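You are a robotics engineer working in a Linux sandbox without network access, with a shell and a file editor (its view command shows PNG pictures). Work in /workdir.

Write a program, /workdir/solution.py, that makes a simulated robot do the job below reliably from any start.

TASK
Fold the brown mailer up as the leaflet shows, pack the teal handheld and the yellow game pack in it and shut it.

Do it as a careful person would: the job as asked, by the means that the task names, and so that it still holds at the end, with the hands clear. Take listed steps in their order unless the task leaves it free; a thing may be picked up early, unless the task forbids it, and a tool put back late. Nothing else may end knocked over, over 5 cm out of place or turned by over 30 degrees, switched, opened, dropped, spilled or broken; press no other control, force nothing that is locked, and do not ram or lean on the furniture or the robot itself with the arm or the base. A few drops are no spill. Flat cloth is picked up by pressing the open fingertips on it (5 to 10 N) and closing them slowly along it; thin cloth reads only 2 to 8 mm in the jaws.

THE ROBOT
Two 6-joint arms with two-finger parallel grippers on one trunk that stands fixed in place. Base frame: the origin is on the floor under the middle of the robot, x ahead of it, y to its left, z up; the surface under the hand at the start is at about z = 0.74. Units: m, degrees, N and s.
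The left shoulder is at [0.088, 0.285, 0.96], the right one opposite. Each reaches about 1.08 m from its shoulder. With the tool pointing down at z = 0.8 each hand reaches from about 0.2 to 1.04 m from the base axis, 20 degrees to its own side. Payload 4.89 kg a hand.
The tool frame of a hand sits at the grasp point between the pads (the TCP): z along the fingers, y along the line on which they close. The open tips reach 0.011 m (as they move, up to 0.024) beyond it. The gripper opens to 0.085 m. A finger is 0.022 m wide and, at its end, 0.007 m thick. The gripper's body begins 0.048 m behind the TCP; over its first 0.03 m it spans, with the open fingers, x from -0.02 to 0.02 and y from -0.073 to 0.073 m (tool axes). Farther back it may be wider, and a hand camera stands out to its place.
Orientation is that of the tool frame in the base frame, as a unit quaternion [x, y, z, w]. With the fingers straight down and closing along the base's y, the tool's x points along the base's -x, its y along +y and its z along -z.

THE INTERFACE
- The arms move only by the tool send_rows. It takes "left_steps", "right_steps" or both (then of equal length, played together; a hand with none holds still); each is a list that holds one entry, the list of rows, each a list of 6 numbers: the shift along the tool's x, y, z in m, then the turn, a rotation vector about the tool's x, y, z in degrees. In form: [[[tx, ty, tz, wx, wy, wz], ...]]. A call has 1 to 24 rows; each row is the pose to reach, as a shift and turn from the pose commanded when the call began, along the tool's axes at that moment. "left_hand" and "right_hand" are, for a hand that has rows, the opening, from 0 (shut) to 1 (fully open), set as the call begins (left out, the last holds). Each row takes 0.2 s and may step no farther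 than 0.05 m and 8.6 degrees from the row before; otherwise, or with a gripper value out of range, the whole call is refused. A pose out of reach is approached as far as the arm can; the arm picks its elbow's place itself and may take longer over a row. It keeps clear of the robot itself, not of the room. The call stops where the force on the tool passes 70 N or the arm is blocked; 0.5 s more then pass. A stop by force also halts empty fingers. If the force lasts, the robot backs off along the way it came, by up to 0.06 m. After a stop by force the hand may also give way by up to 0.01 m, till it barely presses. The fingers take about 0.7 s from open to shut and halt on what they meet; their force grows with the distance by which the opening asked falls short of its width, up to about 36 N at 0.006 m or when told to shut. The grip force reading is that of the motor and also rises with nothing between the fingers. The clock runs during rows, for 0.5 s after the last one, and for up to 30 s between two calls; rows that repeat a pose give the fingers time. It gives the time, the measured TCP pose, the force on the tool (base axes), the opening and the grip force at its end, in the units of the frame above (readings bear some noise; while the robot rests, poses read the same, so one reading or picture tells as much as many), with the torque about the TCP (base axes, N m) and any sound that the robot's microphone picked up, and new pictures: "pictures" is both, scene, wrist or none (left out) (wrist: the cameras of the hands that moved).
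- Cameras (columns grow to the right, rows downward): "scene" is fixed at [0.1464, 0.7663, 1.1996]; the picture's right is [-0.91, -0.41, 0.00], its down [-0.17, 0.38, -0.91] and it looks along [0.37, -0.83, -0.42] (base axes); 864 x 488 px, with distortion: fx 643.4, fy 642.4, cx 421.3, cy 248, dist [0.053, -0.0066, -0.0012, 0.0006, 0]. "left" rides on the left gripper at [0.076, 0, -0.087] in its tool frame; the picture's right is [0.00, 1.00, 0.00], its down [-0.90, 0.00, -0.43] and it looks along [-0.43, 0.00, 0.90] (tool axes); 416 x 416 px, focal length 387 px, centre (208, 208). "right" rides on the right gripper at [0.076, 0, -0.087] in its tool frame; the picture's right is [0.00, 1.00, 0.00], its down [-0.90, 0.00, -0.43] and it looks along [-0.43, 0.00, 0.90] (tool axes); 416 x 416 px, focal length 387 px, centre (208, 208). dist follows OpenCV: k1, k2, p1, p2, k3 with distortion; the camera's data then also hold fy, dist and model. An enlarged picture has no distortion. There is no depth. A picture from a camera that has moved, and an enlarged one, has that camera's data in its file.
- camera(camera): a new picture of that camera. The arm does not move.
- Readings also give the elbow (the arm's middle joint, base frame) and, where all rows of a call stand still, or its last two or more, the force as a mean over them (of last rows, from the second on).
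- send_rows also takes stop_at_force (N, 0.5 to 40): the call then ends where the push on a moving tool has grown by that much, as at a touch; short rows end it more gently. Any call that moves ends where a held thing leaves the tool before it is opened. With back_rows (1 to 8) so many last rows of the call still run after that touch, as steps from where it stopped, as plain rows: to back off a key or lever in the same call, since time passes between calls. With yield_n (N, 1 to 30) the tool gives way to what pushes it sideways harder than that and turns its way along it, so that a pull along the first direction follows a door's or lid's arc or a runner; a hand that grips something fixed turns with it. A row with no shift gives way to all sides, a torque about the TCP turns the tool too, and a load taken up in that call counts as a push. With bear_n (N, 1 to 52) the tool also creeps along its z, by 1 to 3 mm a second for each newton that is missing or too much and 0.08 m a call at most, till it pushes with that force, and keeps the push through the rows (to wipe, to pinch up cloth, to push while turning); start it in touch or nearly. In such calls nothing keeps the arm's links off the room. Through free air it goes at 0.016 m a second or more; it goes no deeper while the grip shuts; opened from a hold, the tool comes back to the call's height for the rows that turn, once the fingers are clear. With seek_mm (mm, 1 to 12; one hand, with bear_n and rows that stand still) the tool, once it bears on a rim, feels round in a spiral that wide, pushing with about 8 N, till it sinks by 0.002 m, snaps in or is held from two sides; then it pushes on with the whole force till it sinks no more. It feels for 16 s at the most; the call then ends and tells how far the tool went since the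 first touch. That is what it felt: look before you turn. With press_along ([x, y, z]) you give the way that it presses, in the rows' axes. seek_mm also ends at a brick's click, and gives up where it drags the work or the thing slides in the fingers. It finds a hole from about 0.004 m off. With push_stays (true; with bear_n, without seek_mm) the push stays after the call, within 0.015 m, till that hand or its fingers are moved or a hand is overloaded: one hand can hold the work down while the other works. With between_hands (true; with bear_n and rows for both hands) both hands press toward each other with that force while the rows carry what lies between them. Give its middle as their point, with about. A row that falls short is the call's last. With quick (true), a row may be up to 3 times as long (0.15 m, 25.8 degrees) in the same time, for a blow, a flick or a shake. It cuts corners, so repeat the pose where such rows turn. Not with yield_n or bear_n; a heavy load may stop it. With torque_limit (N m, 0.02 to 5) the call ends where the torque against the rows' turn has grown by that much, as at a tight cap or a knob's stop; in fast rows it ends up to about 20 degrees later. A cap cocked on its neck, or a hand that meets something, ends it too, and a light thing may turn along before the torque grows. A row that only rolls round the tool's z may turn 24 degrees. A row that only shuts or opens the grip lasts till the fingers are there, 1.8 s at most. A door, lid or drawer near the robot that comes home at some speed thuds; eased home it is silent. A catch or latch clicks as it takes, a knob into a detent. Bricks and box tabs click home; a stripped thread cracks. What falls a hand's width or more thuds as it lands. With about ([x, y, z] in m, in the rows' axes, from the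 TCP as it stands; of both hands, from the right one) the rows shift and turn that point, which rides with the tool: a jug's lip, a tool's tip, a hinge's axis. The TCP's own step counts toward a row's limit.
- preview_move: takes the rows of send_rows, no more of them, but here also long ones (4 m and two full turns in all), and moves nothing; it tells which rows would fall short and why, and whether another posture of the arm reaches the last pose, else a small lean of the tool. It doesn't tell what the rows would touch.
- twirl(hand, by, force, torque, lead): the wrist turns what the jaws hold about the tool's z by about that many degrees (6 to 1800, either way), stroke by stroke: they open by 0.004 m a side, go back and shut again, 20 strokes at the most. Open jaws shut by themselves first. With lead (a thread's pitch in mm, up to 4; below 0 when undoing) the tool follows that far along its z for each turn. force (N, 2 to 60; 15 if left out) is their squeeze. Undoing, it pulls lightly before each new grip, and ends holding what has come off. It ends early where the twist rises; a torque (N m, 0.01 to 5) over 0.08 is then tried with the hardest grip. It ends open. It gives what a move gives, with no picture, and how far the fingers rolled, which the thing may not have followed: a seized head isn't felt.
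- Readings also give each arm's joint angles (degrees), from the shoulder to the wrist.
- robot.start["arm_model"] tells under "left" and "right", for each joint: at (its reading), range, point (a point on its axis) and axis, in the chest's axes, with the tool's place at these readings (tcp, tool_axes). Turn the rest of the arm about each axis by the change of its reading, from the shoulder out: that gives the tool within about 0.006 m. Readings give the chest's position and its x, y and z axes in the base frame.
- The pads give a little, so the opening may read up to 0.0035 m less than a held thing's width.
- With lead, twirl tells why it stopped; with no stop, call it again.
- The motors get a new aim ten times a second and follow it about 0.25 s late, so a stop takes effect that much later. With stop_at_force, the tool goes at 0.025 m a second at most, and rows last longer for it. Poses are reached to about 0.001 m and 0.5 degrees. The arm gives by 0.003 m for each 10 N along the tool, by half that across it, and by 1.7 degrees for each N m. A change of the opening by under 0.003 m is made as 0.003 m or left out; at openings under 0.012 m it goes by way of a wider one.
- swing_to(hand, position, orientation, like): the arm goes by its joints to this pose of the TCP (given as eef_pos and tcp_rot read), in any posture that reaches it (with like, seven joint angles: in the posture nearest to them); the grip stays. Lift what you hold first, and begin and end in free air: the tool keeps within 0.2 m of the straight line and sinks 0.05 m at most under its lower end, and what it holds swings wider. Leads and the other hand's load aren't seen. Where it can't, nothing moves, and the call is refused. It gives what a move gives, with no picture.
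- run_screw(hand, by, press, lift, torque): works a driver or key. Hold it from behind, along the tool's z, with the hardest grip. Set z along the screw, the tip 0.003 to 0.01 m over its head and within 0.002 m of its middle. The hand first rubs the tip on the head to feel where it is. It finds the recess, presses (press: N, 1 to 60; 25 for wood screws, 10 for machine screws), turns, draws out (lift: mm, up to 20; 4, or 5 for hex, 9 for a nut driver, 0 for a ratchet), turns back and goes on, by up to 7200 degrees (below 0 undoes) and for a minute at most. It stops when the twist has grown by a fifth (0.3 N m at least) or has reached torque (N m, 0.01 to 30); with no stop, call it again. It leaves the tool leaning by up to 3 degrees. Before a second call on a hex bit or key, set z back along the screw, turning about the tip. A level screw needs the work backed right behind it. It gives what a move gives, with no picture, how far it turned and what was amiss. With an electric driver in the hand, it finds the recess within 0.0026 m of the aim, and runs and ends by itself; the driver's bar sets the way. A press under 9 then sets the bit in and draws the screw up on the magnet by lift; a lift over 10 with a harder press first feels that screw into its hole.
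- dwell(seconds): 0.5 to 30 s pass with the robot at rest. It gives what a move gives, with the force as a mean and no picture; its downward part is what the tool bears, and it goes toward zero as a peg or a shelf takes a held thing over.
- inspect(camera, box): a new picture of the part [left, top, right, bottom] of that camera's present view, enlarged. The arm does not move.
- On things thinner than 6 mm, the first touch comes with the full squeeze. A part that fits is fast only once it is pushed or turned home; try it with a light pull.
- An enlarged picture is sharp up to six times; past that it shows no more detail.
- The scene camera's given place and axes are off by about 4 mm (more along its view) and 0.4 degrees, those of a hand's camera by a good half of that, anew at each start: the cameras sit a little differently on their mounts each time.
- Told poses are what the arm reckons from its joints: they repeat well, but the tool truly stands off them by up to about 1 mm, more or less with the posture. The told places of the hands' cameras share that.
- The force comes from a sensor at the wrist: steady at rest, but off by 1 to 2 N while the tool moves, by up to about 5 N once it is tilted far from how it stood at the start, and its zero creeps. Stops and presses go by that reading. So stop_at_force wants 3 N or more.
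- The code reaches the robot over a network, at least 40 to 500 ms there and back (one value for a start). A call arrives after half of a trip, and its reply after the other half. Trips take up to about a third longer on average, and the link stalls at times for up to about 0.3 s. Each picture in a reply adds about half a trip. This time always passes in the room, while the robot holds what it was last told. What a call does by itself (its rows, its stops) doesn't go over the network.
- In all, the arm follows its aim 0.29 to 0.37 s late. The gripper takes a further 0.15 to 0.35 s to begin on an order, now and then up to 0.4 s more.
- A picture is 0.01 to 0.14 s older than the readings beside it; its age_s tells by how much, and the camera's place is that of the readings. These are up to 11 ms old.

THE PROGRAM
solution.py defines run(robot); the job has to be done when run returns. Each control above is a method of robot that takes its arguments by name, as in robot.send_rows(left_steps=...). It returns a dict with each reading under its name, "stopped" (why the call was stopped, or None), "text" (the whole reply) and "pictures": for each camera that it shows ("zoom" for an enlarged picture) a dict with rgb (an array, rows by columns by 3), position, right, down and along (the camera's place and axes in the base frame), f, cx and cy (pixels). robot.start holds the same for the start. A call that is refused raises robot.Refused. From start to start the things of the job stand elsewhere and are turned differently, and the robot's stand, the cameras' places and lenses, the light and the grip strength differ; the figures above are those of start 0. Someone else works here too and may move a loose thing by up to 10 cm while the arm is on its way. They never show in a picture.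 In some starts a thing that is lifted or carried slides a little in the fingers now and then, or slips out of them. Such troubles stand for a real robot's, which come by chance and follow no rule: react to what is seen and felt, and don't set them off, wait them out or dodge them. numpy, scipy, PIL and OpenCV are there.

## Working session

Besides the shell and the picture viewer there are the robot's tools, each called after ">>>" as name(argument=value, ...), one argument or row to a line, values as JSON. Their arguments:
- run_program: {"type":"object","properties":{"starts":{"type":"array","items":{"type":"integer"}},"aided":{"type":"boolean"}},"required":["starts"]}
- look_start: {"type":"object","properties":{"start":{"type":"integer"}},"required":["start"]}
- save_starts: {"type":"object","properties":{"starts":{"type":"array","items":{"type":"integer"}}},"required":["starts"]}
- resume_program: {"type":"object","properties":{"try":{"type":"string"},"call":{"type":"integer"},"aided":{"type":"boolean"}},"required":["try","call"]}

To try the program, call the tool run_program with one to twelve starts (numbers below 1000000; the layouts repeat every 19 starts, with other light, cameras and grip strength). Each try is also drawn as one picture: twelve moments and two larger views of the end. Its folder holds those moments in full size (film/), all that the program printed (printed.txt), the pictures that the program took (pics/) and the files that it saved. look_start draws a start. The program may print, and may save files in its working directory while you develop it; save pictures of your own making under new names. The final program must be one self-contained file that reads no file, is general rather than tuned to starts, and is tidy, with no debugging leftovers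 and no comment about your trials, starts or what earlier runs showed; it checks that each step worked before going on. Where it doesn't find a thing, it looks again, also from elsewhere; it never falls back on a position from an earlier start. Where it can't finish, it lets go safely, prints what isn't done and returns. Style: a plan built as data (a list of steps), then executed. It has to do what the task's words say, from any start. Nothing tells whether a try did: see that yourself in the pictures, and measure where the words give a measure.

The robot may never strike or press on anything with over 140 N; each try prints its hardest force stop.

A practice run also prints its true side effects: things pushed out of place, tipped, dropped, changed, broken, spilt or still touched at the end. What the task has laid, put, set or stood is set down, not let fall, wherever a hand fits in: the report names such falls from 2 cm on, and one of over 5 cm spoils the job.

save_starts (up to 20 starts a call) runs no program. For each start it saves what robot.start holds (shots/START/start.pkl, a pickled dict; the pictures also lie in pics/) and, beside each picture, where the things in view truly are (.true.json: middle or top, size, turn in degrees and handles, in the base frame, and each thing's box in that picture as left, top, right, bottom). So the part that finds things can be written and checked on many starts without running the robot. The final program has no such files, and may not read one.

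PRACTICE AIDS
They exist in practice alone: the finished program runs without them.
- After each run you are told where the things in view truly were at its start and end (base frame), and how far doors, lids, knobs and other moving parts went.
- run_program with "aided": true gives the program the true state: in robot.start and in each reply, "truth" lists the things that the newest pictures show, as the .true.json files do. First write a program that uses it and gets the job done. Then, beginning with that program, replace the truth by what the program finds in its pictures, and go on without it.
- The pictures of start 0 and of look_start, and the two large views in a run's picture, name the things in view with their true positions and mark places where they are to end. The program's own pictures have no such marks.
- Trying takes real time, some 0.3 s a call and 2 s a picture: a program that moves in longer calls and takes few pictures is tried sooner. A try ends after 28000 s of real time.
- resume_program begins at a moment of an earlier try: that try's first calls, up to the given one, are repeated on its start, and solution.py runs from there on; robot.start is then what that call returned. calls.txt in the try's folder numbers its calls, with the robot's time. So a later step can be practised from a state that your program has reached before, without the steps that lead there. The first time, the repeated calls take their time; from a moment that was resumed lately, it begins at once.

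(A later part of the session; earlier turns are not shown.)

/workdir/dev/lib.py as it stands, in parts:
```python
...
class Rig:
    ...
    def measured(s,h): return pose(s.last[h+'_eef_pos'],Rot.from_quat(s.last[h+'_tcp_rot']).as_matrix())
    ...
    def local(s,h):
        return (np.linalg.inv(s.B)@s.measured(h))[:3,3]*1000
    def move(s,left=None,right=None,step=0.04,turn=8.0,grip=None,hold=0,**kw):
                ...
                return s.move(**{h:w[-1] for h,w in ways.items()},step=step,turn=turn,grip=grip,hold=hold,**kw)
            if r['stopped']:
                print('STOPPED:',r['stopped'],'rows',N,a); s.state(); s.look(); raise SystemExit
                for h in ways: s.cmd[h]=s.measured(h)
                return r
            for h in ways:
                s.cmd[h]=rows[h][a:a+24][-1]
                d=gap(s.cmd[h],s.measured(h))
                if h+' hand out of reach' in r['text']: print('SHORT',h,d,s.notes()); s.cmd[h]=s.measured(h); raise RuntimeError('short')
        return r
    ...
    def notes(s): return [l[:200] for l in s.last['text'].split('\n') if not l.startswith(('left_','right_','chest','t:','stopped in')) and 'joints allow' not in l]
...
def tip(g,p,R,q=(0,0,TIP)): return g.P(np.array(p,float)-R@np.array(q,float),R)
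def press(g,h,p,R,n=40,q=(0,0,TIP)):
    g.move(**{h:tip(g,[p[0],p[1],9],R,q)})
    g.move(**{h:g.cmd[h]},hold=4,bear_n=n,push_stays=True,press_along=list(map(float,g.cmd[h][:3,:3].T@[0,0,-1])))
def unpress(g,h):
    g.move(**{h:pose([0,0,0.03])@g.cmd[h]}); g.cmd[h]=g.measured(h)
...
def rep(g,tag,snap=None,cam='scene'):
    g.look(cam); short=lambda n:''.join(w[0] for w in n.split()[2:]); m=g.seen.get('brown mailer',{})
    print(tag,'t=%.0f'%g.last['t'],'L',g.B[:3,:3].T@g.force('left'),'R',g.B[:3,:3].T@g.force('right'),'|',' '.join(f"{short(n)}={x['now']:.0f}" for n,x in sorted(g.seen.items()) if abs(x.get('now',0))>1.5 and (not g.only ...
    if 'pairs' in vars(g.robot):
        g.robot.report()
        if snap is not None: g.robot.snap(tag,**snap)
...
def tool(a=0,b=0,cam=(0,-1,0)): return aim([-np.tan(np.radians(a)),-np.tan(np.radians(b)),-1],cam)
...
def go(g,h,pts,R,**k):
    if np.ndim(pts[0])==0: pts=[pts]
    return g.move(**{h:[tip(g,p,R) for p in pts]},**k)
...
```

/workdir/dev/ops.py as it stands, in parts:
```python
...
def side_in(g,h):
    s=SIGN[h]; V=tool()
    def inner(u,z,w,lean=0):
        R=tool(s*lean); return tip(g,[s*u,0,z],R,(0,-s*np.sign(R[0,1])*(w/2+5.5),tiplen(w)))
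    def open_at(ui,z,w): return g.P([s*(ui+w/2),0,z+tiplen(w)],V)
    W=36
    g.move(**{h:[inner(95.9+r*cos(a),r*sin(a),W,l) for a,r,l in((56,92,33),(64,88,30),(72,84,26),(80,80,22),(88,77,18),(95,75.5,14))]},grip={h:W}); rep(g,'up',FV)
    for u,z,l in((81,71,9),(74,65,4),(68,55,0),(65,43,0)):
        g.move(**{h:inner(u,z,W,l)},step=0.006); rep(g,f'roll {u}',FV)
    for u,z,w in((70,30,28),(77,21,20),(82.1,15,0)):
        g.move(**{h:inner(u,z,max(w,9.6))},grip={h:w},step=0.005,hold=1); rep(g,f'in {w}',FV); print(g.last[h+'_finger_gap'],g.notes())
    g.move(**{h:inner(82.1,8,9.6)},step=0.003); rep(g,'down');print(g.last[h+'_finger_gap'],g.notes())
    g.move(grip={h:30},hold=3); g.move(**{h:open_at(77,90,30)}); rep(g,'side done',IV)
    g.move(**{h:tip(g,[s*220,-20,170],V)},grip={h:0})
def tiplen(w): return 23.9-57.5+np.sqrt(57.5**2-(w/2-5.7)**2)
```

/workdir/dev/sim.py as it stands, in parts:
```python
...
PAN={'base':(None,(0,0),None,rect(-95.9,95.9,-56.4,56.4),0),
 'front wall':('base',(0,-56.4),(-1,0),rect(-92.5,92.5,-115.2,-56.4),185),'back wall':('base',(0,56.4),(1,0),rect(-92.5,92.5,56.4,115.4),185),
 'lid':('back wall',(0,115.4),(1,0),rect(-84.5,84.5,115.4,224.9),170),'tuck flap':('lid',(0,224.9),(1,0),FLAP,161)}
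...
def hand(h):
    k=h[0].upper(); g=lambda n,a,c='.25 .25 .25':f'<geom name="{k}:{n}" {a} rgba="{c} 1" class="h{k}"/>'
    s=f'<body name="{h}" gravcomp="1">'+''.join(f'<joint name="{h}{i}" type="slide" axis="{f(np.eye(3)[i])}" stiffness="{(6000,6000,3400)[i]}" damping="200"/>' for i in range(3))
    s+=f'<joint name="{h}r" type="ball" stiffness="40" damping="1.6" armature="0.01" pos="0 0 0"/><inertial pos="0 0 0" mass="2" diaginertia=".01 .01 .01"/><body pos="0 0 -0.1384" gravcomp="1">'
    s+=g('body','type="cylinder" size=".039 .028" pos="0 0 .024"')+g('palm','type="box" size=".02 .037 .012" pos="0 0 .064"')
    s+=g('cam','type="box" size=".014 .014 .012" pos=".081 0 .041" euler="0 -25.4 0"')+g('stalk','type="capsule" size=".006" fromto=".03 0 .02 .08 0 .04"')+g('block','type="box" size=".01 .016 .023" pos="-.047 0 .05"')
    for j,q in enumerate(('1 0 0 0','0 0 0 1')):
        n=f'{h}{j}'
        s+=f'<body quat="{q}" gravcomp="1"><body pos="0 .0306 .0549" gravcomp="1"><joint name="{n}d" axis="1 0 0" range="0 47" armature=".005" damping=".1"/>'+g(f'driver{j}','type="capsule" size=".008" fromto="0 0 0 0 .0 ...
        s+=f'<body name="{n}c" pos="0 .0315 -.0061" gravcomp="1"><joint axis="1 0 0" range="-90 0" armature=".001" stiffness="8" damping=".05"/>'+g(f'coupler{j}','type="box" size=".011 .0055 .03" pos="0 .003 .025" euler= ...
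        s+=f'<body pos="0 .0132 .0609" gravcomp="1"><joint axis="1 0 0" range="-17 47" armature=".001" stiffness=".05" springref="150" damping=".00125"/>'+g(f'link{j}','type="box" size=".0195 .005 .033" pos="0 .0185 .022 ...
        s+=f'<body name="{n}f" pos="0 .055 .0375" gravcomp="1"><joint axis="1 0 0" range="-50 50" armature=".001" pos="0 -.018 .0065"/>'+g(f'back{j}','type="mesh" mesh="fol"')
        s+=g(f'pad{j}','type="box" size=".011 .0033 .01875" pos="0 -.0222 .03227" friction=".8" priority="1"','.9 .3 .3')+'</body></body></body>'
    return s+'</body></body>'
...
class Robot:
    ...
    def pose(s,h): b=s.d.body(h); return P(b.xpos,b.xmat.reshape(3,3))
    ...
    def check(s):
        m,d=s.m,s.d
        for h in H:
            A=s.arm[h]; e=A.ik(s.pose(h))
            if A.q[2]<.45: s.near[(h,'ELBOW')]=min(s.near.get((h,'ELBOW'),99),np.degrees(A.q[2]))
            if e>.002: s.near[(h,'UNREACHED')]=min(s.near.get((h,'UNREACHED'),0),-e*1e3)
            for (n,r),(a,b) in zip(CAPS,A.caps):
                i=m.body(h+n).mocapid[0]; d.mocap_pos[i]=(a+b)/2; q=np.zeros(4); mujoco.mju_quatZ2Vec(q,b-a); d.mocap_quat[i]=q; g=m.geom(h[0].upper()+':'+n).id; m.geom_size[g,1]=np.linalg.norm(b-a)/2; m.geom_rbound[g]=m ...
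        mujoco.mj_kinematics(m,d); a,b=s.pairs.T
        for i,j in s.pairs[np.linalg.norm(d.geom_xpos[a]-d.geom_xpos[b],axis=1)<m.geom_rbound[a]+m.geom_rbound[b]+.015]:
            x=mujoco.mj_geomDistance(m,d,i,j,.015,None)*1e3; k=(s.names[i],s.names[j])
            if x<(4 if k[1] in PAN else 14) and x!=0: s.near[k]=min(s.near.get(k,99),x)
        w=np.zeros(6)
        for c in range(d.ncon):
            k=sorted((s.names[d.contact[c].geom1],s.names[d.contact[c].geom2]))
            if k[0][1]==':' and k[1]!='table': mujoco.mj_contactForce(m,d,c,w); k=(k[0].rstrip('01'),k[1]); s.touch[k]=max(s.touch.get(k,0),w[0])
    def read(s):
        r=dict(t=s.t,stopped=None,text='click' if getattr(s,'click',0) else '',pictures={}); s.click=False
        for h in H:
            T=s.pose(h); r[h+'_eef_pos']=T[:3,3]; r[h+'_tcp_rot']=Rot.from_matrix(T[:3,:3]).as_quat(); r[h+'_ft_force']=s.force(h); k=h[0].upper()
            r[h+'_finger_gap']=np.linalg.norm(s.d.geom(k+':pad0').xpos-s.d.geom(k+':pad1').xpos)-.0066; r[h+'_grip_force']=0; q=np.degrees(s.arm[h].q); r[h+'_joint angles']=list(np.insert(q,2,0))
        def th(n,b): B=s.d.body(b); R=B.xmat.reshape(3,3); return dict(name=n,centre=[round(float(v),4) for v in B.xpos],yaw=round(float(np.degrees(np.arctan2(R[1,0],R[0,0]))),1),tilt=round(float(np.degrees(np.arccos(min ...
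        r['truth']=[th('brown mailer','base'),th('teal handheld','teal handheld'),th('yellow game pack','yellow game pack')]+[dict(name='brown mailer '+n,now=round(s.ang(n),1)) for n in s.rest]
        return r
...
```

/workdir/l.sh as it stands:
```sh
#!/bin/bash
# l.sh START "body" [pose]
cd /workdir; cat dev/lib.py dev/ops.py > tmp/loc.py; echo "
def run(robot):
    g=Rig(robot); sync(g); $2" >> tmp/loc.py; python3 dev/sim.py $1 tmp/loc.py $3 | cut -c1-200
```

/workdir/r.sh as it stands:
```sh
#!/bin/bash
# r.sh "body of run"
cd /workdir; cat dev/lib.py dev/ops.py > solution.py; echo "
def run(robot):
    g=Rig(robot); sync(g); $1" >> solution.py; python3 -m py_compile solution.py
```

```bash
cd /workdir; python3 - <<'E'
s=open('dev/sim.py').read()
s=s.replace('''g('palm','type="box" size=".02 .037 .012" pos="0 0 .064"')''','''g('palm','type="box" size=".02 .037 .014" pos="0 0 .067"')''')
s=s.replace("if x<(4 if k[1] in PAN else 14) and x!=0","if x<(4 if k[1] in PAN else 35 if k[1][1]==':' else 14) and x!=0").replace("m.geom_rbound[b]+.015]","m.geom_rbound[b]+.04]").replace("mujoco.mj_geomDistance(m,d,i,j,.015,None)","mujoco.mj_geomDistance(m,d,i,j,.04,None)")
open('dev/sim.py','w').write(s)
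s=open('dev/ops.py').read()
a=s.index("    for u,z,w in((70,30,28)"); b=s.index("def tiplen")
s=s[:a]+'''    for u,z,w in((70,30,28),(77,21,20),(80,18,14)):
        g.move(**{h:inner(u,z,w)},grip={h:w},step=0.005,hold=1); rep(g,f'in {w}',FV)
    at=lambda v,z,lean,w:tip(g,[s*(97.25-w/2),v,z],tool(0,lean))
    g.move(**{h:[at(5,24,-10,14),at(30,28,-46,14)]},step=0.01); rep(g,'tilted',IV)
    g.move(**{h:at(30,17,-46,10)},grip={h:0},step=0.003,hold=3); rep(g,'shut')
    dn=list(map(float,g.cmd[h][:3,:3].T@[0,0,-1]))
    g.move(**{h:g.cmd[h]},hold=12,bear_n=52,press_along=dn); print(g.notes()); rep(g,'bear',IV)
    g.cmd[h]=g.measured(h)
    g.move(grip={h:30},hold=3); g.move(**{h:pose([0,0,.09])@g.cmd[h]}); rep(g,'side done',IV)
    g.move(**{h:tip(g,[s*220,-20,170],V)},grip={h:0})
'''+s[b:]
open('dev/ops.py','w').write(s)
E
./l.sh 4 "back_lift(g); drag(g,.46,.02,-90); front_lift(g); back_fold(g); front_fold(g); robot.save('walls'); hold_floor(g,'left'); ears(g,'right'); robot.save('ears'); hold_floor(g,'left',-25,30); side_up(g,'right'); robot.film=[]; side_in(g,'right'); robot.save('side')" | tail -32
```

```text
up t=169 L [-4.9  0.4 40.1] R [ 2.8 -2.9  4.2] | bw=89 fw=90 lbe=-14 lfe=-10 l=-28 rbe=93 rfe=94 riw=28 row=91 rwt=7 tf=9 | [0.4619, 0.0198, 0.7413] -90.0 0.0
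   touch: L:pad>b=25 R:back>riw=1 R:pad>riw=5 | peak 42 6
roll 81 t=170 L [-4.7  0.4 40. ] R [ 4.1 -4.   4.9] | bw=89 fw=90 lbe=-14 lfe=-10 l=-28 rbe=93 rfe=94 riw=32 row=91 rwt=33 tf=9 | [0.462, 0.0198, 0.7413] -90.0 0.0
   touch: L:pad>b=22 R:pad>riw=7 | peak 42 9
roll 74 t=171 L [-4.5  0.5 40.2] R [ 1.6 -3.2  5.8] | bw=89 fw=90 lbe=-14 lfe=-10 l=-27 rbe=93 rfe=94 riw=33 row=91 rwt=54 tf=9 | [0.462, 0.0198, 0.7413] -89.9 0.0
   touch: L:pad>b=23 R:pad>riw=6 | peak 42 8
roll 68 t=172 L [-4.3  0.5 39.7] R [ 0.6 -2.4  5.8] | bw=89 fw=90 lbe=-14 lfe=-10 l=-28 rbe=93 rfe=94 riw=33 row=91 rwt=80 tf=9 | [0.462, 0.0198, 0.7413] -89.9 0.1
   touch: L:pad>b=25 R:pad>riw=5 | peak 41 10
roll 65 t=173 L [-4.2  0.3 40.9] R [-0.6 -1.2  4.1] | bw=89 fw=90 lbe=-14 lfe=-10 l=-28 rbe=93 rfe=94 riw=37 row=88 rwt=96 tf=9 | [0.462, 0.0198, 0.7413] -89.9 0.0
   touch: L:pad>b=23 R:pad>riw=4 | peak 42 7
in 28 t=174 L [-2.8 -0.1 38.8] R [-2.2 -1.2  3.1] | bw=89 fw=90 lbe=-14 lfe=-10 l=-28 rbe=92 rfe=92 riw=60 row=89 rwt=97 tf=9 | [0.4619, 0.0197, 0.7413] -90.0 0.1
   touch: L:pad>b=25 R:pad>riw=4 | peak 41 6
in 20 t=175 L [-2.8 -0.4 40.8] R [-2.4 -0.9  2.4] | bw=89 fw=90 lbe=-14 lfe=-10 l=-27 rbe=91 rfe=91 riw=76 row=89 rwt=96 tf=9 | [0.4618, 0.0196, 0.7413] -90.1 0.0
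   touch: L:pad>b=24 R:pad>riw=2 | peak 41 5
in 14 t=176 L [-1.9 -0.1 37.7] R [-0. -0.  0.] | bw=89 fw=90 lbe=-14 lfe=-10 l=-28 rbe=91 rfe=91 riw=90 row=90 rwt=90 tf=9 | [0.4618, 0.0196, 0.7413] -90.0 0.0
   near: R:link~right outer wall=4
   touch: L:pad>b=24 | peak 42 4
tilted t=178 L [-3.7  1.1 39.8] R [ 5.1 -3.1  2.3] | bw=89 fw=89 lbe=-14 lfe=-10 l=-28 rbe=91 rfe=91 riw=90 row=90 rwt=90 tf=9 | [0.4622, 0.0199, 0.7413] -89.8 0.1
   near: R:link~right outer wall=3 R:link~right wall top=4
   touch: L:pad>b=28 R:pad>row=11 | peak 43 9
shut t=180 L [-4.2  2.7 43.1] R [ 5.4  1.4 35. ] | bw=88 fw=90 lbe=-14 lfe=-10 l=-28 rbe=89 rfe=89 riw=90 row=90 rwt=91 tf=9 | [0.4627, 0.0199, 0.7412] -89.5 0.1
   near: R:link~right inner wall=2 R:link~right outer wall=2 R:link~right wall top=4
   touch: L:pad>b=30 R:pad>row=35 R:pad>riw=35 | peak 44 38
['']
bear t=184 L [-2.7  2.8 37.8] R [ 3.6  4.6 48.8] | bw=88 fw=89 lbe=-14 lfe=-10 l=-28 rbe=89 rfe=89 riw=91 row=90 rwt=91 tf=9 | [0.4628, 0.0199, 0.7412] -89.6 0.1
   near: R:palm~right wall top=-0 R:palm~right outer wall=1 R:palm~right inner wall=1 R:link~right inner wall=2 R:link~right outer wall=2 R:link~right wall top=3 R:palm~right front ear=4
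   touch: L:pad>b=35 R:pad>row=33 R:pad>riw=35 R:palm>rwt=13 | peak 48 56
side done t=187 L [-4.   2.1 43. ] R [ 0. -0.  0.] | bw=89 fw=90 lbe=-14 lfe=-10 l=-27 rbe=91 rfe=91 riw=90 row=90 rwt=90 tf=9 | [0.4628, 0.0199, 0.7412] -89.5 0.1
   near: R:palm~right wall top=-0 R:palm~right outer wall=1 R:palm~right inner wall=1 R:palm~right front ear=4
   touch: L:pad>b=32 R:palm>rwt=42 | peak 45 51
   touch: L:pad>b=26 | peak 43 0
t=189
```

```bash
cd /workdir; sed -i "s/s.cmd\[h\]=s.measured(h); raise RuntimeError('short')/s.cmd[h]=s.measured(h); assert 'short by 0.0 m and 0.0' in r['text']/" dev/lib.py; ./r.sh "g.only='riw row rwt bw fw rbe rfe'.split(); h='right'; s=1; V=tool()
    def st(t): n=g.notes(); rep(g,t);print(g.last[h+'_finger_gap'],g.local(h),n)
    dn=list(map(float,g.cmd[h][:3,:3].T@[0,0,-1]))
    g.move(right=g.cmd[h],hold=12,bear_n=52,press_along=dn); st('bear')
    g.move(right=g.cmd[h],hold=12,grip={h:12.5},bear_n=52,press_along=dn); st('open')
    g.move(right=g.cmd[h],hold=12,bear_n=52,press_along=dn); st('bear2')
    g.move(right=pose([0,0,.005])@g.cmd[h]); st('up')
    g.move(grip={h:30},hold=3); g.move(right=pose([0,0,.09])@g.cmd[h]); rep(g,'side done',IV); g.look('right')"
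```

```text
(no output)
```

>>> resume_program(
  try="035_start4",
  call=139,
  aided=true,
)

```text
start 4: the program crashed; ended at 228 s after 10 calls; force stops 0; side effects: return box is still touched; picture: runs/040_start4/film.png
truly, at the start (base frame, m): brown mailer middle [0.49, 0.09, 0.741], turned -96.0 degrees; teal handheld middle [0.609, -0.185, 0.749], turned 32.0 degrees; brown mailer inside top [0.494, 0.09, 0.743], turned -96.0 degrees; yellow game pack middle [0.657, 0.272, 0.748], turned -140.0 degrees; yellow cloth middle [0.69, -0.363, 0.756], its own corners [[0.665, -0.295, 0.741], [0.614, -0.378, 0.741], [0.744, -0.483, 0.741], [0.784, -0.305, 0.741]], 34% lying open; brown mailer right lid wing middle [0.649, -0.034, 0.741], turned to 0.0 degrees (shut 90.0, open 0.0); brown mailer right back ear middle [0.561, -0.036, 0.741], turned to 0.0 degrees (shut 90.0, open 0.0); brown mailer right inner wall middle [0.469, -0.1, 0.741], turned to 0.0 degrees (shut 90.0, open 0.0); mailer leaflet middle [0.927, -0.043, 0.873], turned -97.0 degrees; brown mailer right wall top middle [0.473, -0.068, 0.741], turned to 0.0 degrees (shut 90.0, open 0.0); brown mailer left inner wall middle [0.51, 0.279, 0.741], turned to 0.0 degrees (shut 90.0, open 0.0); brown mailer right outer wall middle [0.476, -0.035, 0.741], turned to -0.0 degrees (shut 90.0, open 0.0); brown mailer left wall top middle [0.507, 0.247, 0.741], turned to 0.0 degrees (shut 90.0, open 0.0); brown mailer left back ear middle [0.586, 0.198, 0.741], turned to 0.0 degrees (shut 90.0, open 0.0); brown mailer left lid wing middle [0.671, 0.177, 0.741], turned to 0.0 degrees (shut 90.0, open 0.0); brown mailer left outer wall middle [0.503, 0.215, 0.741], turned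 to -0.0 degrees (shut 90.0, open 0.0)
truly, at the end (base frame, m): brown mailer middle [0.464, 0.018, 0.741], turned -95.0 degrees; teal handheld middle [0.609, -0.185, 0.749], turned 32.0 degrees; brown mailer inside top [0.468, 0.018, 0.743], turned -95.0 degrees; brown mailer right outer wall middle [0.456, -0.078, 0.771], turned to 89.5 degrees (shut 90.0, open 0.0); brown mailer right inner wall middle [0.456, -0.07, 0.771], turned to 86.4 degrees (shut 90.0, open 0.0); brown mailer right wall top middle [0.456, -0.074, 0.8], turned to 92.9 degrees (shut 90.0, open 0.0); brown mailer right front ear middle [0.423, -0.071, 0.771], turned to 89.5 degrees (shut 90.0, open 0.0); brown mailer front wall middle [0.407, 0.023, 0.771], turned to 87.6 degrees (shut 90.0, open 0.0); brown mailer back wall middle [0.522, 0.013, 0.771], turned to 87.3 degrees (shut 90.0, open 0.0); brown mailer left back ear middle [0.535, 0.129, 0.769], turned to -7.6 degrees (shut 90.0, open 0.0); brown mailer right lid wing middle [0.533, -0.095, 0.853], turned to -0.0 degrees (shut 90.0, open 0.0); brown mailer lid middle [0.542, 0.011, 0.852], turned to -17.2 degrees (shut 90.0, open 0.0); brown mailer left lid wing middle [0.552, 0.117, 0.853], turned to -0.0 degrees (shut 90.0, open 0.0); brown mailer tuck flap middle [0.565, 0.009, 0.929], turned to 8.5 degrees (shut 90.0, open 0.0); yellow cloth middle [0.69, -0.363, 0.756], its own corners [[0.665, -0.295, 0.741], [0.614, -0.378, 0.741], [0.744, -0.483, 0.741], [0.784, -0.305, 0.741]], 34% lying open
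truly, parts that move: brown mailer right lid wing turns from 90 (shut) to 0 (open) degrees: 0 at the start, 0 to 0 on the way, -0 at the end; brown mailer right back ear turns from 90 (shut) to 0 (open) degrees: 0 at the start, 0 to 89.6 on the way, 89.4 at the end; brown mailer right inner wall turns from 90 (shut) to 0 (open) degrees: 0 at the start, 0 to 112.9 on the way, 86.4 at the end; brown mailer right wall top turns from 90 (shut) to 0 (open) degrees: 0 at the start, 0 to 94.2 on the way, 92.9 at the end; brown mailer left inner wall turns from 90 (shut) to 0 (open) degrees: 0 at the start, 0 to 0 on the way, 0 at the end; brown mailer right outer wall turns from 90 (shut) to 0 (open) degrees: -0 at the start, -0 to 90 on the way, 89.5 at the end; brown mailer left wall top turns from 90 (shut) to 0 (open) degrees: 0 at the start, 0 to 0 on the way, 0 at the end; brown mailer left back ear turns from 90 (shut) to 0 (open) degrees: 0 at the start, -7.6 to 0 on the way, -7.6 at the end
bear t=218 L [-0.6 -4.8 41.8] R [-11.    2.2  42.5] | bw=83 fw=83 rbe=89 rfe=89 riw=101 row=90 rwt=79 | [0.464, 0.018, 0.741] -95.0 0
0.0096 [92.3 11.  35.2] []
open t=222 L [ 0.7 -2.7 40. ] R [-8.8 -1.7 51. ] | bw=84 fw=84 rfe=89 riw=90 row=89 rwt=90 | [0.464, 0.018, 0.741] -95.0 0
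0.0128 [92.1 10.8 33.7] ['heard: click, click']
bear2 t=225 L [ 0.5 -2.7 40.1] R [-6.6 -3.1 54.4] | bw=85 fw=86 rfe=90 riw=86 row=90 rwt=94 | [0.464, 0.018, 0.741] -95.0 0
0.0128 [92.  10.7 33.4] []
up t=226 L [ 1.  -3.  40.5] R [-8.4 -1.8 41.6] | bw=85 fw=86 rfe=89 riw=86 row=90 rwt=94 | [0.464, 0.018, 0.741] -95.0 0
0.0128 [92.2 10.9 33.8] []
SHORT right (np.float64(0.007622335600063862), np.float64(1.5246553179847748)) ["right hand out of reach, approached as far as the arm can: row 1 (row 1: the arm can't take that pose from this posture; short by 0.0 m and 3.0 degrees)"]
Traceback (most recent call last):
  File "solution.py", line 221, in run
    g.move(grip={h:30},hold=3); g.move(right=pose([0,0,.09])@g.cmd[h]); rep(g,'side done',IV); g.look('right')
    ~~~~~~^^^^^^^^^^^^^^^^^^^^
  File "solution.py", line 70, in move
    if h+' hand out of reach' in r['text']: print('SHORT',h,d,s.notes()); s.cmd[h]=s.measured(h); assert 'short by 0.0 m and 0.0' in r['text']
                                                                                                         ^^^^^^^^^^^^^^^^^^^^^^^^^^^^^^^^^^^^^
AssertionError
```

```bash
cd /workdir
python3 - <<'E'
s=open('dev/lib.py').read()
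s=s.replace("assert 'short by 0.0 m and 0.0' in r['text']","assert 'short by 0.0 m' in r['text']"); open('dev/lib.py','w').write(s)
s=open('dev/ops.py').read()
a=s.index("    g.move(**{h:g.cmd[h]},hold=12,bear_n=52"); b=s.index("def tiplen")
s=s[:a]+'''    g.move(**{h:g.cmd[h]},hold=12,bear_n=52,press_along=dn); print(g.notes()); rep(g,'bear',IV)
    g.move(**{h:g.cmd[h]},hold=12,grip={h:12.5},bear_n=52,press_along=dn); print(g.notes()); rep(g,'bear',IV)
    side_out(g,h)
def side_out(g,h):
    s=SIGN[h]; V=tool()
    g.move(**{h:pose([0,0,.025])@g.cmd[h]}); g.move(**{h:pose([0,0,.07])@g.cmd[h]},grip={h:30}); g.cmd[h]=g.measured(h); rep(g,'side done',IV)
'''+s[b:]
open('dev/ops.py','w').write(s)
E
./l.sh side "unpress(g,'left'); go(g,'left',[[-60,-10,130],[-220,-20,150]],D); hold_floor(g,'right'); ears(g,'left'); hold_floor(g,'right',-15,30); side_up(g,'left'); side_in(g,'left'); robot.save('tray')" | grep -v touch | cut -c1-180
```

```text
ear t=208 L [-1.1 -1.7  1.4] R [-2.3 -0.3 39.7] | bw=89 fw=89 lbe=147 lfe=-10 l=-28 rbe=89 rfe=90 riw=90 row=89 rwt=90 tf=9 | [0.4632, 0.016, 0.7414] -91.2 0.1
   near: R:driver~right inner wall=-0 R:driver~right wall top=-0 R:coupler~right inner wall=0 R:coupler~right wall top=1 R:driver~right outer wall=4
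ear free t=210 L [-0. -0.  0.] R [-2.9 -1.4 39.5] | bw=89 fw=89 lbe=89 lfe=-10 l=-28 rbe=89 rfe=90 riw=90 row=89 rwt=90 tf=9 | [0.463, 0.0156, 0.7413] -91.3 0.1
   near: R:driver~right inner wall=-0 R:coupler~right inner wall=1 R:driver~right wall top=1 R:coupler~right wall top=3
ear t=219 L [-0.6  1.5  1. ] R [-0.9 -3.9 40. ] | bw=89 fw=89 lbe=89 lfe=156 l=-27 rbe=90 rfe=90 riw=90 row=89 rwt=90 tf=9 | [0.4627, 0.0146, 0.7413] -91.4 0.1
   near: R:driver~right inner wall=-0 R:coupler~right inner wall=1 L:link~left front ear=1 R:driver~right wall top=1 L:link~front wall=1 R:coupler~right wall top=3
ear free t=221 L [-0.  0.  0.] R [-0.9 -3.6 38.5] | bw=89 fw=88 lbe=89 lfe=94 l=-28 rbe=90 rfe=90 riw=90 row=89 rwt=90 tf=9 | [0.4627, 0.0144, 0.7414] -91.4 0.1
   near: R:driver~right inner wall=-0 R:coupler~right inner wall=1 R:driver~right wall top=1 R:coupler~right wall top=4
side p1 t=234 L [-2.8 -1.8  1.2] R [-7.7 -4.9 40.3] | bw=89 fw=90 lbe=89 lfe=94 liw=38 low=3 lwt=19 l=-27 rbe=90 rfe=90 riw=90 row=90 rwt=91 tf=9 | [0.4586, 0.0119, 0.7416] -89.1 0
   near: R:coupler~right wall top=-0 R:coupler~right inner wall=0 R:driver~right wall top=1 R:driver~right outer wall=2 R:driver~right inner wall=3 R:coupler~right outer wall=3
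free t=235 L [-0. -0.  0.] R [-4.  -3.6 39.6] | bw=90 fw=90 lbe=89 lfe=94 liw=16 lwt=7 l=-27 rbe=90 rfe=90 riw=90 row=90 rwt=91 tf=9 | [0.4581, 0.0121, 0.7442] -88.8 1.8
   near: R:coupler~right wall top=-0 R:coupler~right inner wall=0 R:driver~right wall top=1 R:driver~right outer wall=2 R:coupler~right outer wall=3 R:driver~right inner wall=3
under t=237 L [-1.8 -0.4  0.5] R [-4.7 -1.5 38.8] | bw=90 fw=90 lbe=89 lfe=94 liw=18 lwt=9 l=-27 rbe=90 rfe=90 riw=90 row=90 rwt=91 tf=9 | [0.4571, 0.0125, 0.7452] -88.2 2.4
   near: R:coupler~right wall top=-0 R:coupler~right inner wall=0 R:driver~right wall top=1 R:driver~right outer wall=2 R:driver~right inner wall=3 R:coupler~right outer wall=3
half t=240 L [-1.6 -0.4  0.5] R [-0.5 -7.6 40.4] | bw=89 fw=90 lbe=89 lfe=94 liw=24 low=28 lwt=15 l=-27 rbe=90 rfe=90 riw=90 row=90 rwt=91 tf=9 | [0.4554, 0.0131, 0.7505] -87.1 5.6
   near: R:coupler~right wall top=-0 R:driver~right wall top=0 R:coupler~right inner wall=0 R:driver~right inner wall=2 R:driver~right outer wall=2 R:coupler~right outer wall=3
up t=241 L [-1.7 -0.5  1.5] R [-2.5 -4.3 39. ] | bw=89 fw=90 lbe=89 lfe=94 liw=16 low=90 lwt=8 l=-27 rbe=90 rfe=90 riw=90 row=90 rwt=90 tf=9 | [0.4542, 0.0135, 0.7508] -86.3 5.8
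   near: R:coupler~right wall top=-0 R:driver~right wall top=-0 L:coupler~left inner wall=-0 R:coupler~right inner wall=0 R:driver~right inner wall=1 R:driver~right outer wall=2 R:
roll 81 t=242 L [-26.7   0.6  11.9] R [-1.4 -6.4 40. ] | bw=89 fw=90 lbe=90 lfe=95 liw=16 low=91 lwt=15 l=-28 rbe=90 rfe=90 riw=90 row=90 rwt=90 tf=9 | [0.4542, 0.0126, 0.75] -86.6
   near: R:coupler~right wall top=-0 R:driver~right wall top=-0 R:coupler~right inner wall=0 R:driver~right inner wall=1 R:driver~right outer wall=2 R:coupler~right outer wall=4
roll 74 t=243 L [-37.1   2.5  10.8] R [ 8.8 -4.7 40.1] | bw=89 fw=90 lbe=90 lfe=95 liw=16 low=91 lwt=25 l=-28 rbe=91 rfe=91 riw=90 row=91 rwt=90 tf=9 | [0.4546, 0.0062, 0.7464] -86
   near: R:driver~right wall top=-0 R:coupler~right wall top=-0 R:coupler~right inner wall=0 R:driver~right inner wall=1 R:driver~right outer wall=2 R:coupler~right outer wall=3
roll 68 t=244 L [-8.5  1.   9.9] R [ 8.3  1.2 41.4] | bw=89 fw=90 lbe=90 lfe=94 liw=16 low=91 lwt=22 l=-28 rbe=91 rfe=91 riw=90 row=90 rwt=90 tf=9 | [0.4549, -0.0121, 0.7413] -87.2
   near: R:driver~right wall top=-0 R:coupler~right wall top=1 R:driver~right inner wall=1 R:coupler~right inner wall=1 R:driver~right outer wall=2
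roll 65 t=246 L [-25.5   2.   32.9] R [ 8.7  3.3 37.2] | bw=89 fw=90 lbe=90 lfe=95 liw=16 low=91 lwt=24 l=-28 rbe=91 rfe=91 riw=90 row=90 rwt=90 tf=9 | [0.4553, -0.0125, 0.7412] -8
   near: R:driver~right inner wall=2 R:coupler~right inner wall=3
in 28 t=247 L [-27.6   2.2  26.1] R [13.7  3.8 40. ] | bw=89 fw=90 lbe=90 lfe=95 liw=16 low=91 lwt=21 l=-28 rbe=91 rfe=91 riw=90 row=90 rwt=90 tf=9 | [0.4556, -0.0138, 0.7413] -87.
   near: R:driver~right inner wall=3 R:coupler~right inner wall=3 L:coupler~left inner wall=3
in 20 t=248 L [-17.1   1.2  17.3] R [12.9  4.6 40.9] | bw=89 fw=90 lbe=90 lfe=94 liw=16 low=91 lwt=21 l=-28 rbe=91 rfe=91 riw=90 row=90 rwt=90 tf=9 | [0.4557, -0.0139, 0.7413] -87.
   near: L:coupler~left inner wall=0 L:coupler~left wall top=3 R:driver~right inner wall=3 R:coupler~right inner wall=4
in 14 t=249 L [-11.9   1.4  14. ] R [12.4  4.5 41.9] | bw=89 fw=90 lbe=90 lfe=94 liw=16 low=91 lwt=23 l=-28 rbe=91 rfe=91 riw=90 row=90 rwt=90 tf=9 | [0.4557, -0.0139, 0.7413] -88.
   near: L:coupler~left inner wall=-0 L:coupler~left wall top=-0 R:driver~right inner wall=3 R:coupler~right inner wall=4 L:driver~left inner wall=4 L:driver~R:driver=34 L:coupler~
tilted t=251 L [-23.1  -4.   31.3] R [14.8  3.7 43.4] | bw=89 fw=90 lbe=90 lfe=95 liw=16 low=91 lwt=38 l=-28 rbe=91 rfe=91 riw=90 row=90 rwt=90 tf=9 | [0.4559, -0.0149, 0.7412] -88
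   near: L:coupler~left wall top=-0 L:coupler~left inner wall=-0 L:coupler~left outer wall=0 R:driver~right inner wall=4 L:driver~R:driver=32 L:coupler~R:driver=33 L:driver~R:coupl
shut t=253 L [-18.7  -3.5  33.4] R [14.4  1.6 40.1] | bw=90 fw=90 lbe=90 lfe=94 liw=16 low=91 lwt=45 l=-28 rbe=91 rfe=91 riw=90 row=90 rwt=90 tf=9 | [0.456, -0.0158, 0.7412] -87.8 
   near: L:coupler~left wall top=-0 L:coupler~left inner wall=-0 L:coupler~left outer wall=0
['']
bear t=257 L [-28.7  -9.8  52.2] R [18.8 -2.4 38.3] | bw=90 fw=90 lbe=90 lfe=95 liw=16 low=91 lwt=41 l=-27 rbe=91 rfe=91 riw=90 row=90 rwt=90 tf=10 | [0.4568, -0.021, 0.741] -86.6 
   near: L:coupler~left wall top=-0 L:coupler~left inner wall=-0 L:coupler~left outer wall=-0
STOPPED: stopped by force rows 13 0
 t=260.5 L p[-97.6  11.3  26. ] f[-32.  -10.3  49.9] g10.9 R p[30.3 -3.7 25.7] f[20.9 -4.3 35.5] g-4.4 ['']
```

```bash
cd /workdir; python3 - <<'E'
s=open('dev/ops.py').read()
s+='''def hold2(g,h,u=25,lean=20):
    s=SIGN[h]; L=tool(s*lean,-8,(s,0,0))
    if g.local(h)[2]<30: unpress(g,h)
    go(g,h,[[s*60,-20,130],[s*u,0,60]],L); press(g,h,(s*u,0),L)
'''
open('dev/ops.py','w').write(s)
E
./l.sh walls "hold2(g,'left'); ears(g,'right');  side_up(g,'right'); side_in(g,'right'); robot.save('side'); unpress(g,'left'); go(g,'left',[[-60,-10,130],[-220,-20,150]],D); hold2(g,'right'); ears(g,'left'); side_up(g,'left'); side_in(g,'left'); robot.save('tray')" | grep -v touch | cut -c1-160 | sed 's/bw=.* l=/ /'
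```

```text
ear t=138 L [-1.7 -0.1 37.8] R [ 0.7 -1.7  0.9] |  -28 rbe=152 rfe=-10 tf=9 | [0.4628, 0.0198, 0.7413] -89.8 0.0
   near: L:coupler~front wall=0
ear free t=140 L [-1.6 -0.1 39.8] R [ 0. -0.  0.] |  -28 rbe=92 rfe=-10 tf=9 | [0.4628, 0.0198, 0.7414] -89.8 0.1
   near: L:coupler~front wall=-0
ear t=149 L [-0.5 -0.6 40.2] R [0.3 1.5 1. ] |  -28 rbe=92 rfe=156 tf=9 | [0.4624, 0.0196, 0.7413] -90.0 0.0
   near: L:coupler~front wall=-0 R:link~right front ear=2
ear free t=151 L [-0.4 -0.5 39.7] R [0. 0. 0.] |  -28 rbe=92 rfe=94 tf=9 | [0.4624, 0.0196, 0.7414] -90.0 0.1
   near: L:coupler~front wall=0
side p1 t=160 L [-2.  -0.3 39.8] R [ 3.9 -0.6  3.1] |  -28 rbe=92 rfe=94 riw=54 rwt=8 tf=9 | [0.4623, 0.02, 0.7414] -90.0 0.1
   near: L:coupler~front wall=-0
free t=161 L [-1.8 -0.3 39.9] R [ 0. -0.  0.] |  -28 rbe=92 rfe=94 riw=24 tf=9 | [0.4623, 0.02, 0.7414] -90.0 0.1
   near: L:coupler~front wall=0
under t=163 L [-1.7 -0.3 40.7] R [ 4.2 -0.4  1.5] |  -28 rbe=92 rfe=94 riw=32 rwt=6 tf=9 | [0.4623, 0.0199, 0.7413] -90.0 0.1
   near: L:coupler~front wall=0
half t=165 L [-1.6 -0.2 40.5] R [ 1.3 -0.1  0.5] |  -28 rbe=92 rfe=94 riw=32 row=39 rwt=7 tf=9 | [0.4623, 0.0199, 0.7413] -90.0 0.1
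   near: L:coupler~front wall=0
up t=167 L [-1.3 -0.2 40.2] R [ 2.2 -0.6  4.7] |  -28 rbe=92 rfe=94 riw=28 row=91 rwt=5 tf=9 | [0.4622, 0.0199, 0.7413] -90.0 0.1
   near: L:coupler~front wall=0
roll 81 t=168 L [-1.3  0.1 38.6] R [ 3.7 -0.8  5.4] |  -28 rbe=92 rfe=94 riw=32 row=91 rwt=31 tf=9 | [0.4622, 0.02, 0.7413] -90.0 0
   near: L:coupler~front wall=-0
roll 74 t=169 L [-1.3 -0.  40.8] R [ 2.  -0.5  5.5] |  -28 rbe=92 rfe=94 riw=33 row=91 rwt=54 tf=9 | [0.4622, 0.02, 0.7413] -90.0 0
   near: L:coupler~front wall=0
roll 68 t=170 L [-1.3 -0.1 40. ] R [ 1.1 -0.4  6.2] |  -28 rbe=92 rfe=94 riw=32 row=91 rwt=82 tf=9 | [0.4622, 0.02, 0.7413] -90.0 0
   near: L:coupler~front wall=0
roll 65 t=171 L [-1.2 -0.1 40. ] R [-0.6 -0.2  4.7] |  -28 rbe=92 rfe=94 riw=36 row=90 rwt=98 tf=9 | [0.4622, 0.02, 0.7413] -90.0 0
   near: L:coupler~front wall=0 L:block~R:driver=29 L:block~R:coupler=32
in 28 t=172 L [-0.9 -0.1 40.1] R [-2.  -0.2  3.6] |  -28 rbe=91 rfe=92 riw=61 row=89 rwt=98 tf=9 | [0.4622, 0.0199, 0.7414] -90.1 0
   near: L:coupler~front wall=0 L:block~R:driver=26 L:block~R:coupler=28
in 20 t=174 L [-0.8 -0.1 40.2] R [-2.5 -0.1  2.6] |  -28 rbe=90 rfe=91 riw=76 row=89 rwt=97 tf=9 | [0.4622, 0.0199, 0.7414] -90.1 0
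   near: L:coupler~front wall=0 L:block~R:driver=26 L:block~R:coupler=28
in 14 t=175 L [-0.7 -0.2 40.9] R [-0. -0.  0.] |  -28 rbe=91 rfe=91 riw=90 row=90 rwt=90 tf=9 | [0.4622, 0.0199, 0.7413] -90.1 0.1
   near: L:coupler~front wall=-0 R:link~right inner wall=4 L:block~R:driver=27 L:block~R:coupler=28
tilted t=177 L [-0.8  0.2 39.3] R [ 2.3 -0.5  1.1] |  -28 rbe=91 rfe=91 riw=90 row=90 rwt=90 tf=9 | [0.4622, 0.0199, 0.7414] -90.0 
   near: L:coupler~front wall=0 R:link~right outer wall=3 L:block~R:driver=25 L:block~R:coupler=26
shut t=179 L [ 1.   1.5 42.2] R [-1.6  6.5 32.9] |  -28 rbe=89 rfe=89 riw=90 row=90 rwt=91 tf=9 | [0.4629, 0.0196, 0.7412] -89.6 0.
   near: R:link~right inner wall=-2 L:coupler~front wall=0 R:link~right outer wall=2 R:link~right wall top=3 L:block~R:coupler=28 L:block~R:driver=30
['']
bear t=183 L [ 1.3  1.6 39.2] R [ 0.7  6.6 51.1] |  -28 rbe=89 rfe=89 riw=91 row=90 rwt=91 tf=9 | [0.4628, 0.0195, 0.7412] -89.6 0.
   near: R:palm~right wall top=-0 L:coupler~front wall=0 R:palm~right inner wall=1 R:palm~right outer wall=1 R:link~right inner wall=2 R:link~right outer wall=2
['']
bear t=187 L [ 1.3  1.  41.7] R [ 0.2 -6.5 53.9] |  -28 rbe=91 rfe=91 riw=90 row=90 rwt=90 tf=9 | [0.4628, 0.0194, 0.7411] -89.6 0.
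   near: R:palm~right wall top=-1 L:coupler~front wall=-0 R:palm~right inner wall=1 R:palm~right outer wall=1 R:link~right outer wall=3 R:link~right inner wall=
side done t=188 L [ 1.1  0.9 39.8] R [-0. -0.  0.] |  -28 rbe=91 rfe=91 riw=90 row=90 rwt=90 tf=9 | [0.4627, 0.0194, 0.7413] -89.6 
   near: L:coupler~front wall=0 R:palm~right wall top=1 R:palm~right inner wall=2 R:palm~right outer wall=2 R:link~right outer wall=3 R:link~right inner wall=4 
ear t=210 L [-1.  -1.6  1. ] R [ 4.3  5.4 39.5] |  -27 rbe=91 rfe=91 riw=90 row=90 rwt=90 tf=9 | [0.4655, 0.0174, 0.7413] -92.0 0.1
   near: R:coupler~front wall=-0 L:coupler~R:coupler=25 L:coupler~R:driver=26 L:driver~R:coupler=28 L:driver~R:driver=28 L:block~R:driver=32 L:block~R:coupler=3
ear free t=212 L [-0. -0.  0.] R [ 3.5  3.8 41.6] |  -28 rbe=91 rfe=91 riw=90 row=90 rwt=90 tf=9 | [0.4654, 0.0174, 0.7413] -92.0 0.
   near: R:coupler~front wall=-0
ear t=221 L [-0.3  1.1  1. ] R [ 1.5  0.4 41. ] |  -28 rbe=91 rfe=91 riw=90 row=90 rwt=90 tf=9 | [0.4645, 0.0177, 0.7412] -91.8 0.0
   near: R:coupler~front wall=-0
ear free t=223 L [-0.  0.  0.] R [ 1.6  1.8 40.2] |  -27 rbe=91 rfe=91 riw=90 row=90 rwt=90 tf=9 | [0.4645, 0.0176, 0.7413] -91.9 0.1
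   near: R:coupler~front wall=-0
side p1 t=232 L [-3.3 -1.3  1.7] R [ 2.7  2.3 40.6] |  -28 rbe=91 rfe=91 riw=90 row=90 rwt=90 tf=9 | [0.4649, 0.0171, 0
   near: R:coupler~front wall=-0
free t=233 L [-0. -0.  0.] R [ 2.6  2.4 40.1] |  -28 rbe=91 rfe=91 riw=90 row=90 rwt=90 tf=9 | [0.4649, 0.0171, 0.7413] 
   near: R:coupler~front wall=-0
under t=235 L [-3.5 -0.5  1.1] R [ 2.   1.4 41.7] |  -28 rbe=91 rfe=91 riw=90 row=90 rwt=90 tf=9 | [0.4649, 0.017,
   near: R:coupler~front wall=-0
half t=238 L [-1.3  0.1  0.1] R [ 2.1  3.5 37.9] |  -27 rbe=91 rfe=91 riw=90 row=90 rwt=90 tf=9 | [0.4649, 0.017
   near: R:coupler~front wall=-0
up t=239 L [-1.2 -0.2  2.3] R [ 2.1  2.  40.3] |  -27 rbe=91 rfe=91 riw=90 row=90 rwt=90 tf=9 | [0.465, 0.0169, 0
   near: R:coupler~front wall=-0
roll 81 t=240 L [-1.  -2.8  8.2] R [ 2.2  2.7 40.5] |  -27 rbe=91 rfe=91 riw=90 row=90 rwt=90 tf=9 | [0.4652, 0.
   near: R:coupler~front wall=-0
roll 74 t=241 L [ 0.1 -3.   6.1] R [ 2.4  2.9 39.1] |  -27 rbe=91 rfe=91 riw=90 row=90 rwt=90 tf=9 | [0.4653, 0.
   near: R:coupler~front wall=-0
roll 68 t=242 L [-0.1 -4.4  7.4] R [ 2.4  1.6 40.3] |  -27 rbe=91 rfe=91 riw=90 row=90 rwt=90 tf=9 | [0.4653, 0.
   near: R:coupler~front wall=-0
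roll 65 t=244 L [ 1.4 -1.6  4.9] R [ 1.7  2.3 39. ] |  -27 rbe=91 rfe=91 riw=90 row=90 rwt=90 tf=9 | [0.4653, 0.
   near: R:coupler~front wall=-0 L:driver~R:block=29 L:coupler~R:block=32
in 28 t=245 L [ 2.8 -0.6  3.1] R [ 1.4  1.9 40.2] |  -27 rbe=91 rfe=91 riw=90 row=90 rwt=90 tf=9 | [0.4653, 0.01
   near: R:coupler~front wall=-0 L:driver~R:block=26 L:coupler~R:block=28
in 20 t=246 L [0. 0. 0.] R [ 1.7  1.9 40.7] |  -27 rbe=91 rfe=91 riw=90 row=90 rwt=90 tf=9 | [0.4653, 0.0167, 0.
   near: R:coupler~front wall=-0 L:driver~R:block=26 L:coupler~R:block=28
in 14 t=247 L [ 5.  -0.2  0.9] R [ 1.5  3.3 38.6] |  -27 rbe=91 rfe=91 riw=90 row=90 rwt=90 tf=9 | [0.4653, 0.01
   near: R:coupler~front wall=-0 L:link~left inner wall=3 L:link~left wall top=4 L:driver~R:block=27 L:coupler~R:block=27
tilted t=249 L [ 2.9 -0.3  0.8] R [ 1.1  2.7 39.6] |  -27 rbe=91 rfe=91 riw=90 row=90 rwt=90 tf=9 | [0.4653, 0.0
   near: R:coupler~front wall=-0 L:link~left outer wall=2 L:link~left inner wall=3 L:link~left wall top=3 L:driver~R:block=25 L:coupler~R:block=26
shut t=251 L [ 8.9 -6.3 34.1] R [-0.   3.5 32.8] |  -28 rbe=91 rfe=91 riw=90 row=90 rwt=90 tf=9 | [0.4649, 0.017
   near: L:coupler~left inner wall=-18 L:link~left inner wall=-3 R:coupler~front wall=-0 L:link~left outer wall=2 L:link~left wall top=3 L:coupler~R:block=28 L:
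['']
bear t=255 L [ 8.5 -3.7 52.2] R [-1.2  4.3 33.8] |  -28 rbe=91 rfe=91 riw=90 row=90 rwt=90 tf=9 | [0.465, 0.0175
   near: R:coupler~front wall=-0 L:palm~left wall top=-0 L:palm~left outer wall=1 L:palm~left inner wall=1 L:link~left inner wall=2 L:link~left outer wall=2 L:p
['']
bear t=259 L [  5.7 -14.7  54.6] R [-1.7  3.8 30.7] |  -28 rbe=91 rfe=91 riw=90 row=90 rwt=90 tf=9 | [0.465, 0.0
   near: L:palm~left wall top=-1 R:coupler~front wall=-0 L:palm~left outer wall=1 L:palm~left inner wall=1 L:palm~left front ear=3 L:link~left outer wall=3 L:li
side done t=261 L [ 0. -0.  0.] R [-1.6  1.8 40.2] |  -27 rbe=91 rfe=91 riw=90 row=90 rwt=90 tf=9 | [0.465, 0.01
   near: R:coupler~front wall=-0 L:palm~left wall top=1 L:link~left outer wall=2 L:palm~left inner wall=2 L:palm~left outer wall=2 L:link~left wall top=4 L:link
t=261
```

```bash
cd /workdir; python3 - <<'E'
s=open('dev/ops.py').read()
s=s[:s.index('def hold2')]+'''def hold2(g,h,u=25,lean=18):
    s=SIGN[h]; L=tool(s*lean,-3,(s,-.47,0))
    if g.local(h)[2]<30: unpress(g,h)
    go(g,h,[[s*u,0,25]] if abs(g.local(h)[0])<60 and g.local(h)[2]<80 else [[s*60,-20,130],[s*u,0,60]],L); press(g,h,(s*u,0),L)
'''
open('dev/ops.py','w').write(s)
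E
./l.sh side "unpress(g,'left'); go(g,'left',[[-60,-10,130],[-220,-20,150]],D); hold2(g,'right',5); ears(g,'left'); hold2(g,'right'); side_up(g,'left'); side_in(g,'left'); robot.save('tray')" | grep -v touch | cut -c1-160 | sed 's/bw=.* l=/ /' | grep -A1 -B1 near | cut -c1-130| head -30; tail -12 runs/040_start4/calls.txt | tr '\n' ';'
```

```text
ear t=210 L [-0.6 -1.4  0.9] R [ 2.4  2.9 39.2] |  -28 rbe=91 rfe=91 riw=90 row=90 rwt=90 tf=9 | [0.4632, 0.0189, 0.7413] -90.1 0.
   near: R:coupler~front wall=3 R:coupler~back wall=3 R:coupler~lid=3 L:coupler~R:coupler=24 L:coupler~R:driver=26 L:driver~R:coup
ear free t=212 L [-0. -0.  0.] R [ 1.9  3.4 41.6] |  -28 rbe=91 rfe=91 riw=90 row=90 rwt=90 tf=9 | [0.4632, 0.019, 0.7412] -90.2 0
   near: R:coupler~front wall=2
ear t=221 L [-0.7  2.   1.6] R [ 1.8  0.9 41. ] |  -28 rbe=91 rfe=91 riw=90 row=90 rwt=90 tf=9 | [0.4626, 0.0188, 0.7413] -90.0 0.
   near: R:coupler~front wall=1 L:link~left front ear=3
ear free t=223 L [-0.  0. -0.] R [ 1.6  0.5 41. ] |  -28 rbe=91 rfe=91 riw=90 row=90 rwt=90 tf=9 | [0.4626, 0.0188, 0.7413] -90.0 
   near: R:coupler~front wall=3
side p1 t=237 L [-3.1  1.9  1.8] R [-0.1  1.  39.4] |  -28 rbe=91 rfe=91 riw=90 row=90 rwt=90 tf=9 | [0.462, 0.0187, 0.
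   near: R:coupler~front wall=3
free t=238 L [-0.  0.  0.] R [-0.6  1.4 41.1] |  -28 rbe=91 rfe=91 riw=90 row=90 rwt=90 tf=9 | [0.462, 0.0188, 0.7413] -
   near: R:coupler~front wall=3
under t=240 L [-3.   0.7  0.9] R [-0.4  0.9 37.6] |  -28 rbe=91 rfe=91 riw=90 row=90 rwt=90 tf=9 | [0.462, 0.0188
   near: R:coupler~front wall=3
half t=242 L [-1.5  0.3  0.4] R [-1.5  1.4 41. ] |  -28 rbe=91 rfe=91 riw=90 row=90 rwt=90 tf=9 | [0.4621, 0.019
   near: R:coupler~front wall=3
up t=244 L [-1.8  0.8  4.4] R [-1.5  1.4 40.6] |  -28 rbe=91 rfe=91 riw=90 row=90 rwt=90 tf=9 | [0.4623, 0.0191, 
   near: R:coupler~front wall=3
roll 81 t=245 L [0.3 3.6 8.1] R [-1.5  1.5 39.5] |  -28 rbe=91 rfe=91 riw=90 row=90 rwt=90 tf=9 | [0.4623, 0.019
   near: R:coupler~front wall=3
roll 74 t=246 L [0.2 3.8 5.9] R [-1.4  1.  38.2] |  -28 rbe=91 rfe=91 riw=90 row=90 rwt=90 tf=9 | [0.4623, 0.019
   near: R:coupler~front wall=3
roll 68 t=247 L [0.2 1.5 4.2] R [-2.4  2.1 41.6] |  -28 rbe=91 rfe=91 riw=90 row=90 rwt=90 tf=9 | [0.4623, 0.019
   near: R:coupler~front wall=3 L:driver~R:block=31 L:coupler~R:block=33
roll 65 t=248 L [1.1 2.2 5.3] R [-3.2  1.9 43. ] |  -28 rbe=91 rfe=91 riw=90 row=90 rwt=90 tf=9 | [0.4623, 0.019
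   near: R:coupler~front wall=3 L:driver~R:block=24 L:coupler~R:block=26
in 28 t=249 L [2.  0.5 3.2] R [-3.6  1.7 40.8] |  -28 rbe=91 rfe=91 riw=90 row=90 rwt=90 tf=9 | [0.4626, 0.0199,
   near: R:coupler~front wall=3 L:driver~R:block=21 L:coupler~R:block=23
in 20 t=251 L [2.7 0.2 2.9] R [-4.1  1.7 40.5] |  -28 rbe=91 rfe=91 riw=90 row=90 rwt=90 tf=9 | [0.4627, 0.0201
   near: R:coupler~front wall=3 L:driver~R:block=21 L:coupler~R:block=23
138 214.6 s send_rows;139 214.7 s camera;140 214.8 s camera;141 218.1 s send_rows;142 218.2 s camera;143 221.5 s send_rows;144 221.5 s camera;145 224.9 s send_rows;146 224.9 s camera;147 225.8 s send_rows;148 225.9 s camera;149 228.1 s send_rows;
```

```bash
cd /workdir; ./r.sh "g.only='liw low lwt bw fw lbe lfe'.split(); side_out(g,'right'); go(g,'right',[220,-20,170],D,grip={'right':0}); unpress(g,'left'); go(g,'left',[[-60,-10,130],[-220,-20,150]],D); hold2(g,'right',5); ears(g,'left'); hold2(g,'right',28); side_up(g,'left'); side_in(g,'left'); g.only=None; rep(g,'tray')"
```

```text
(no output)
```

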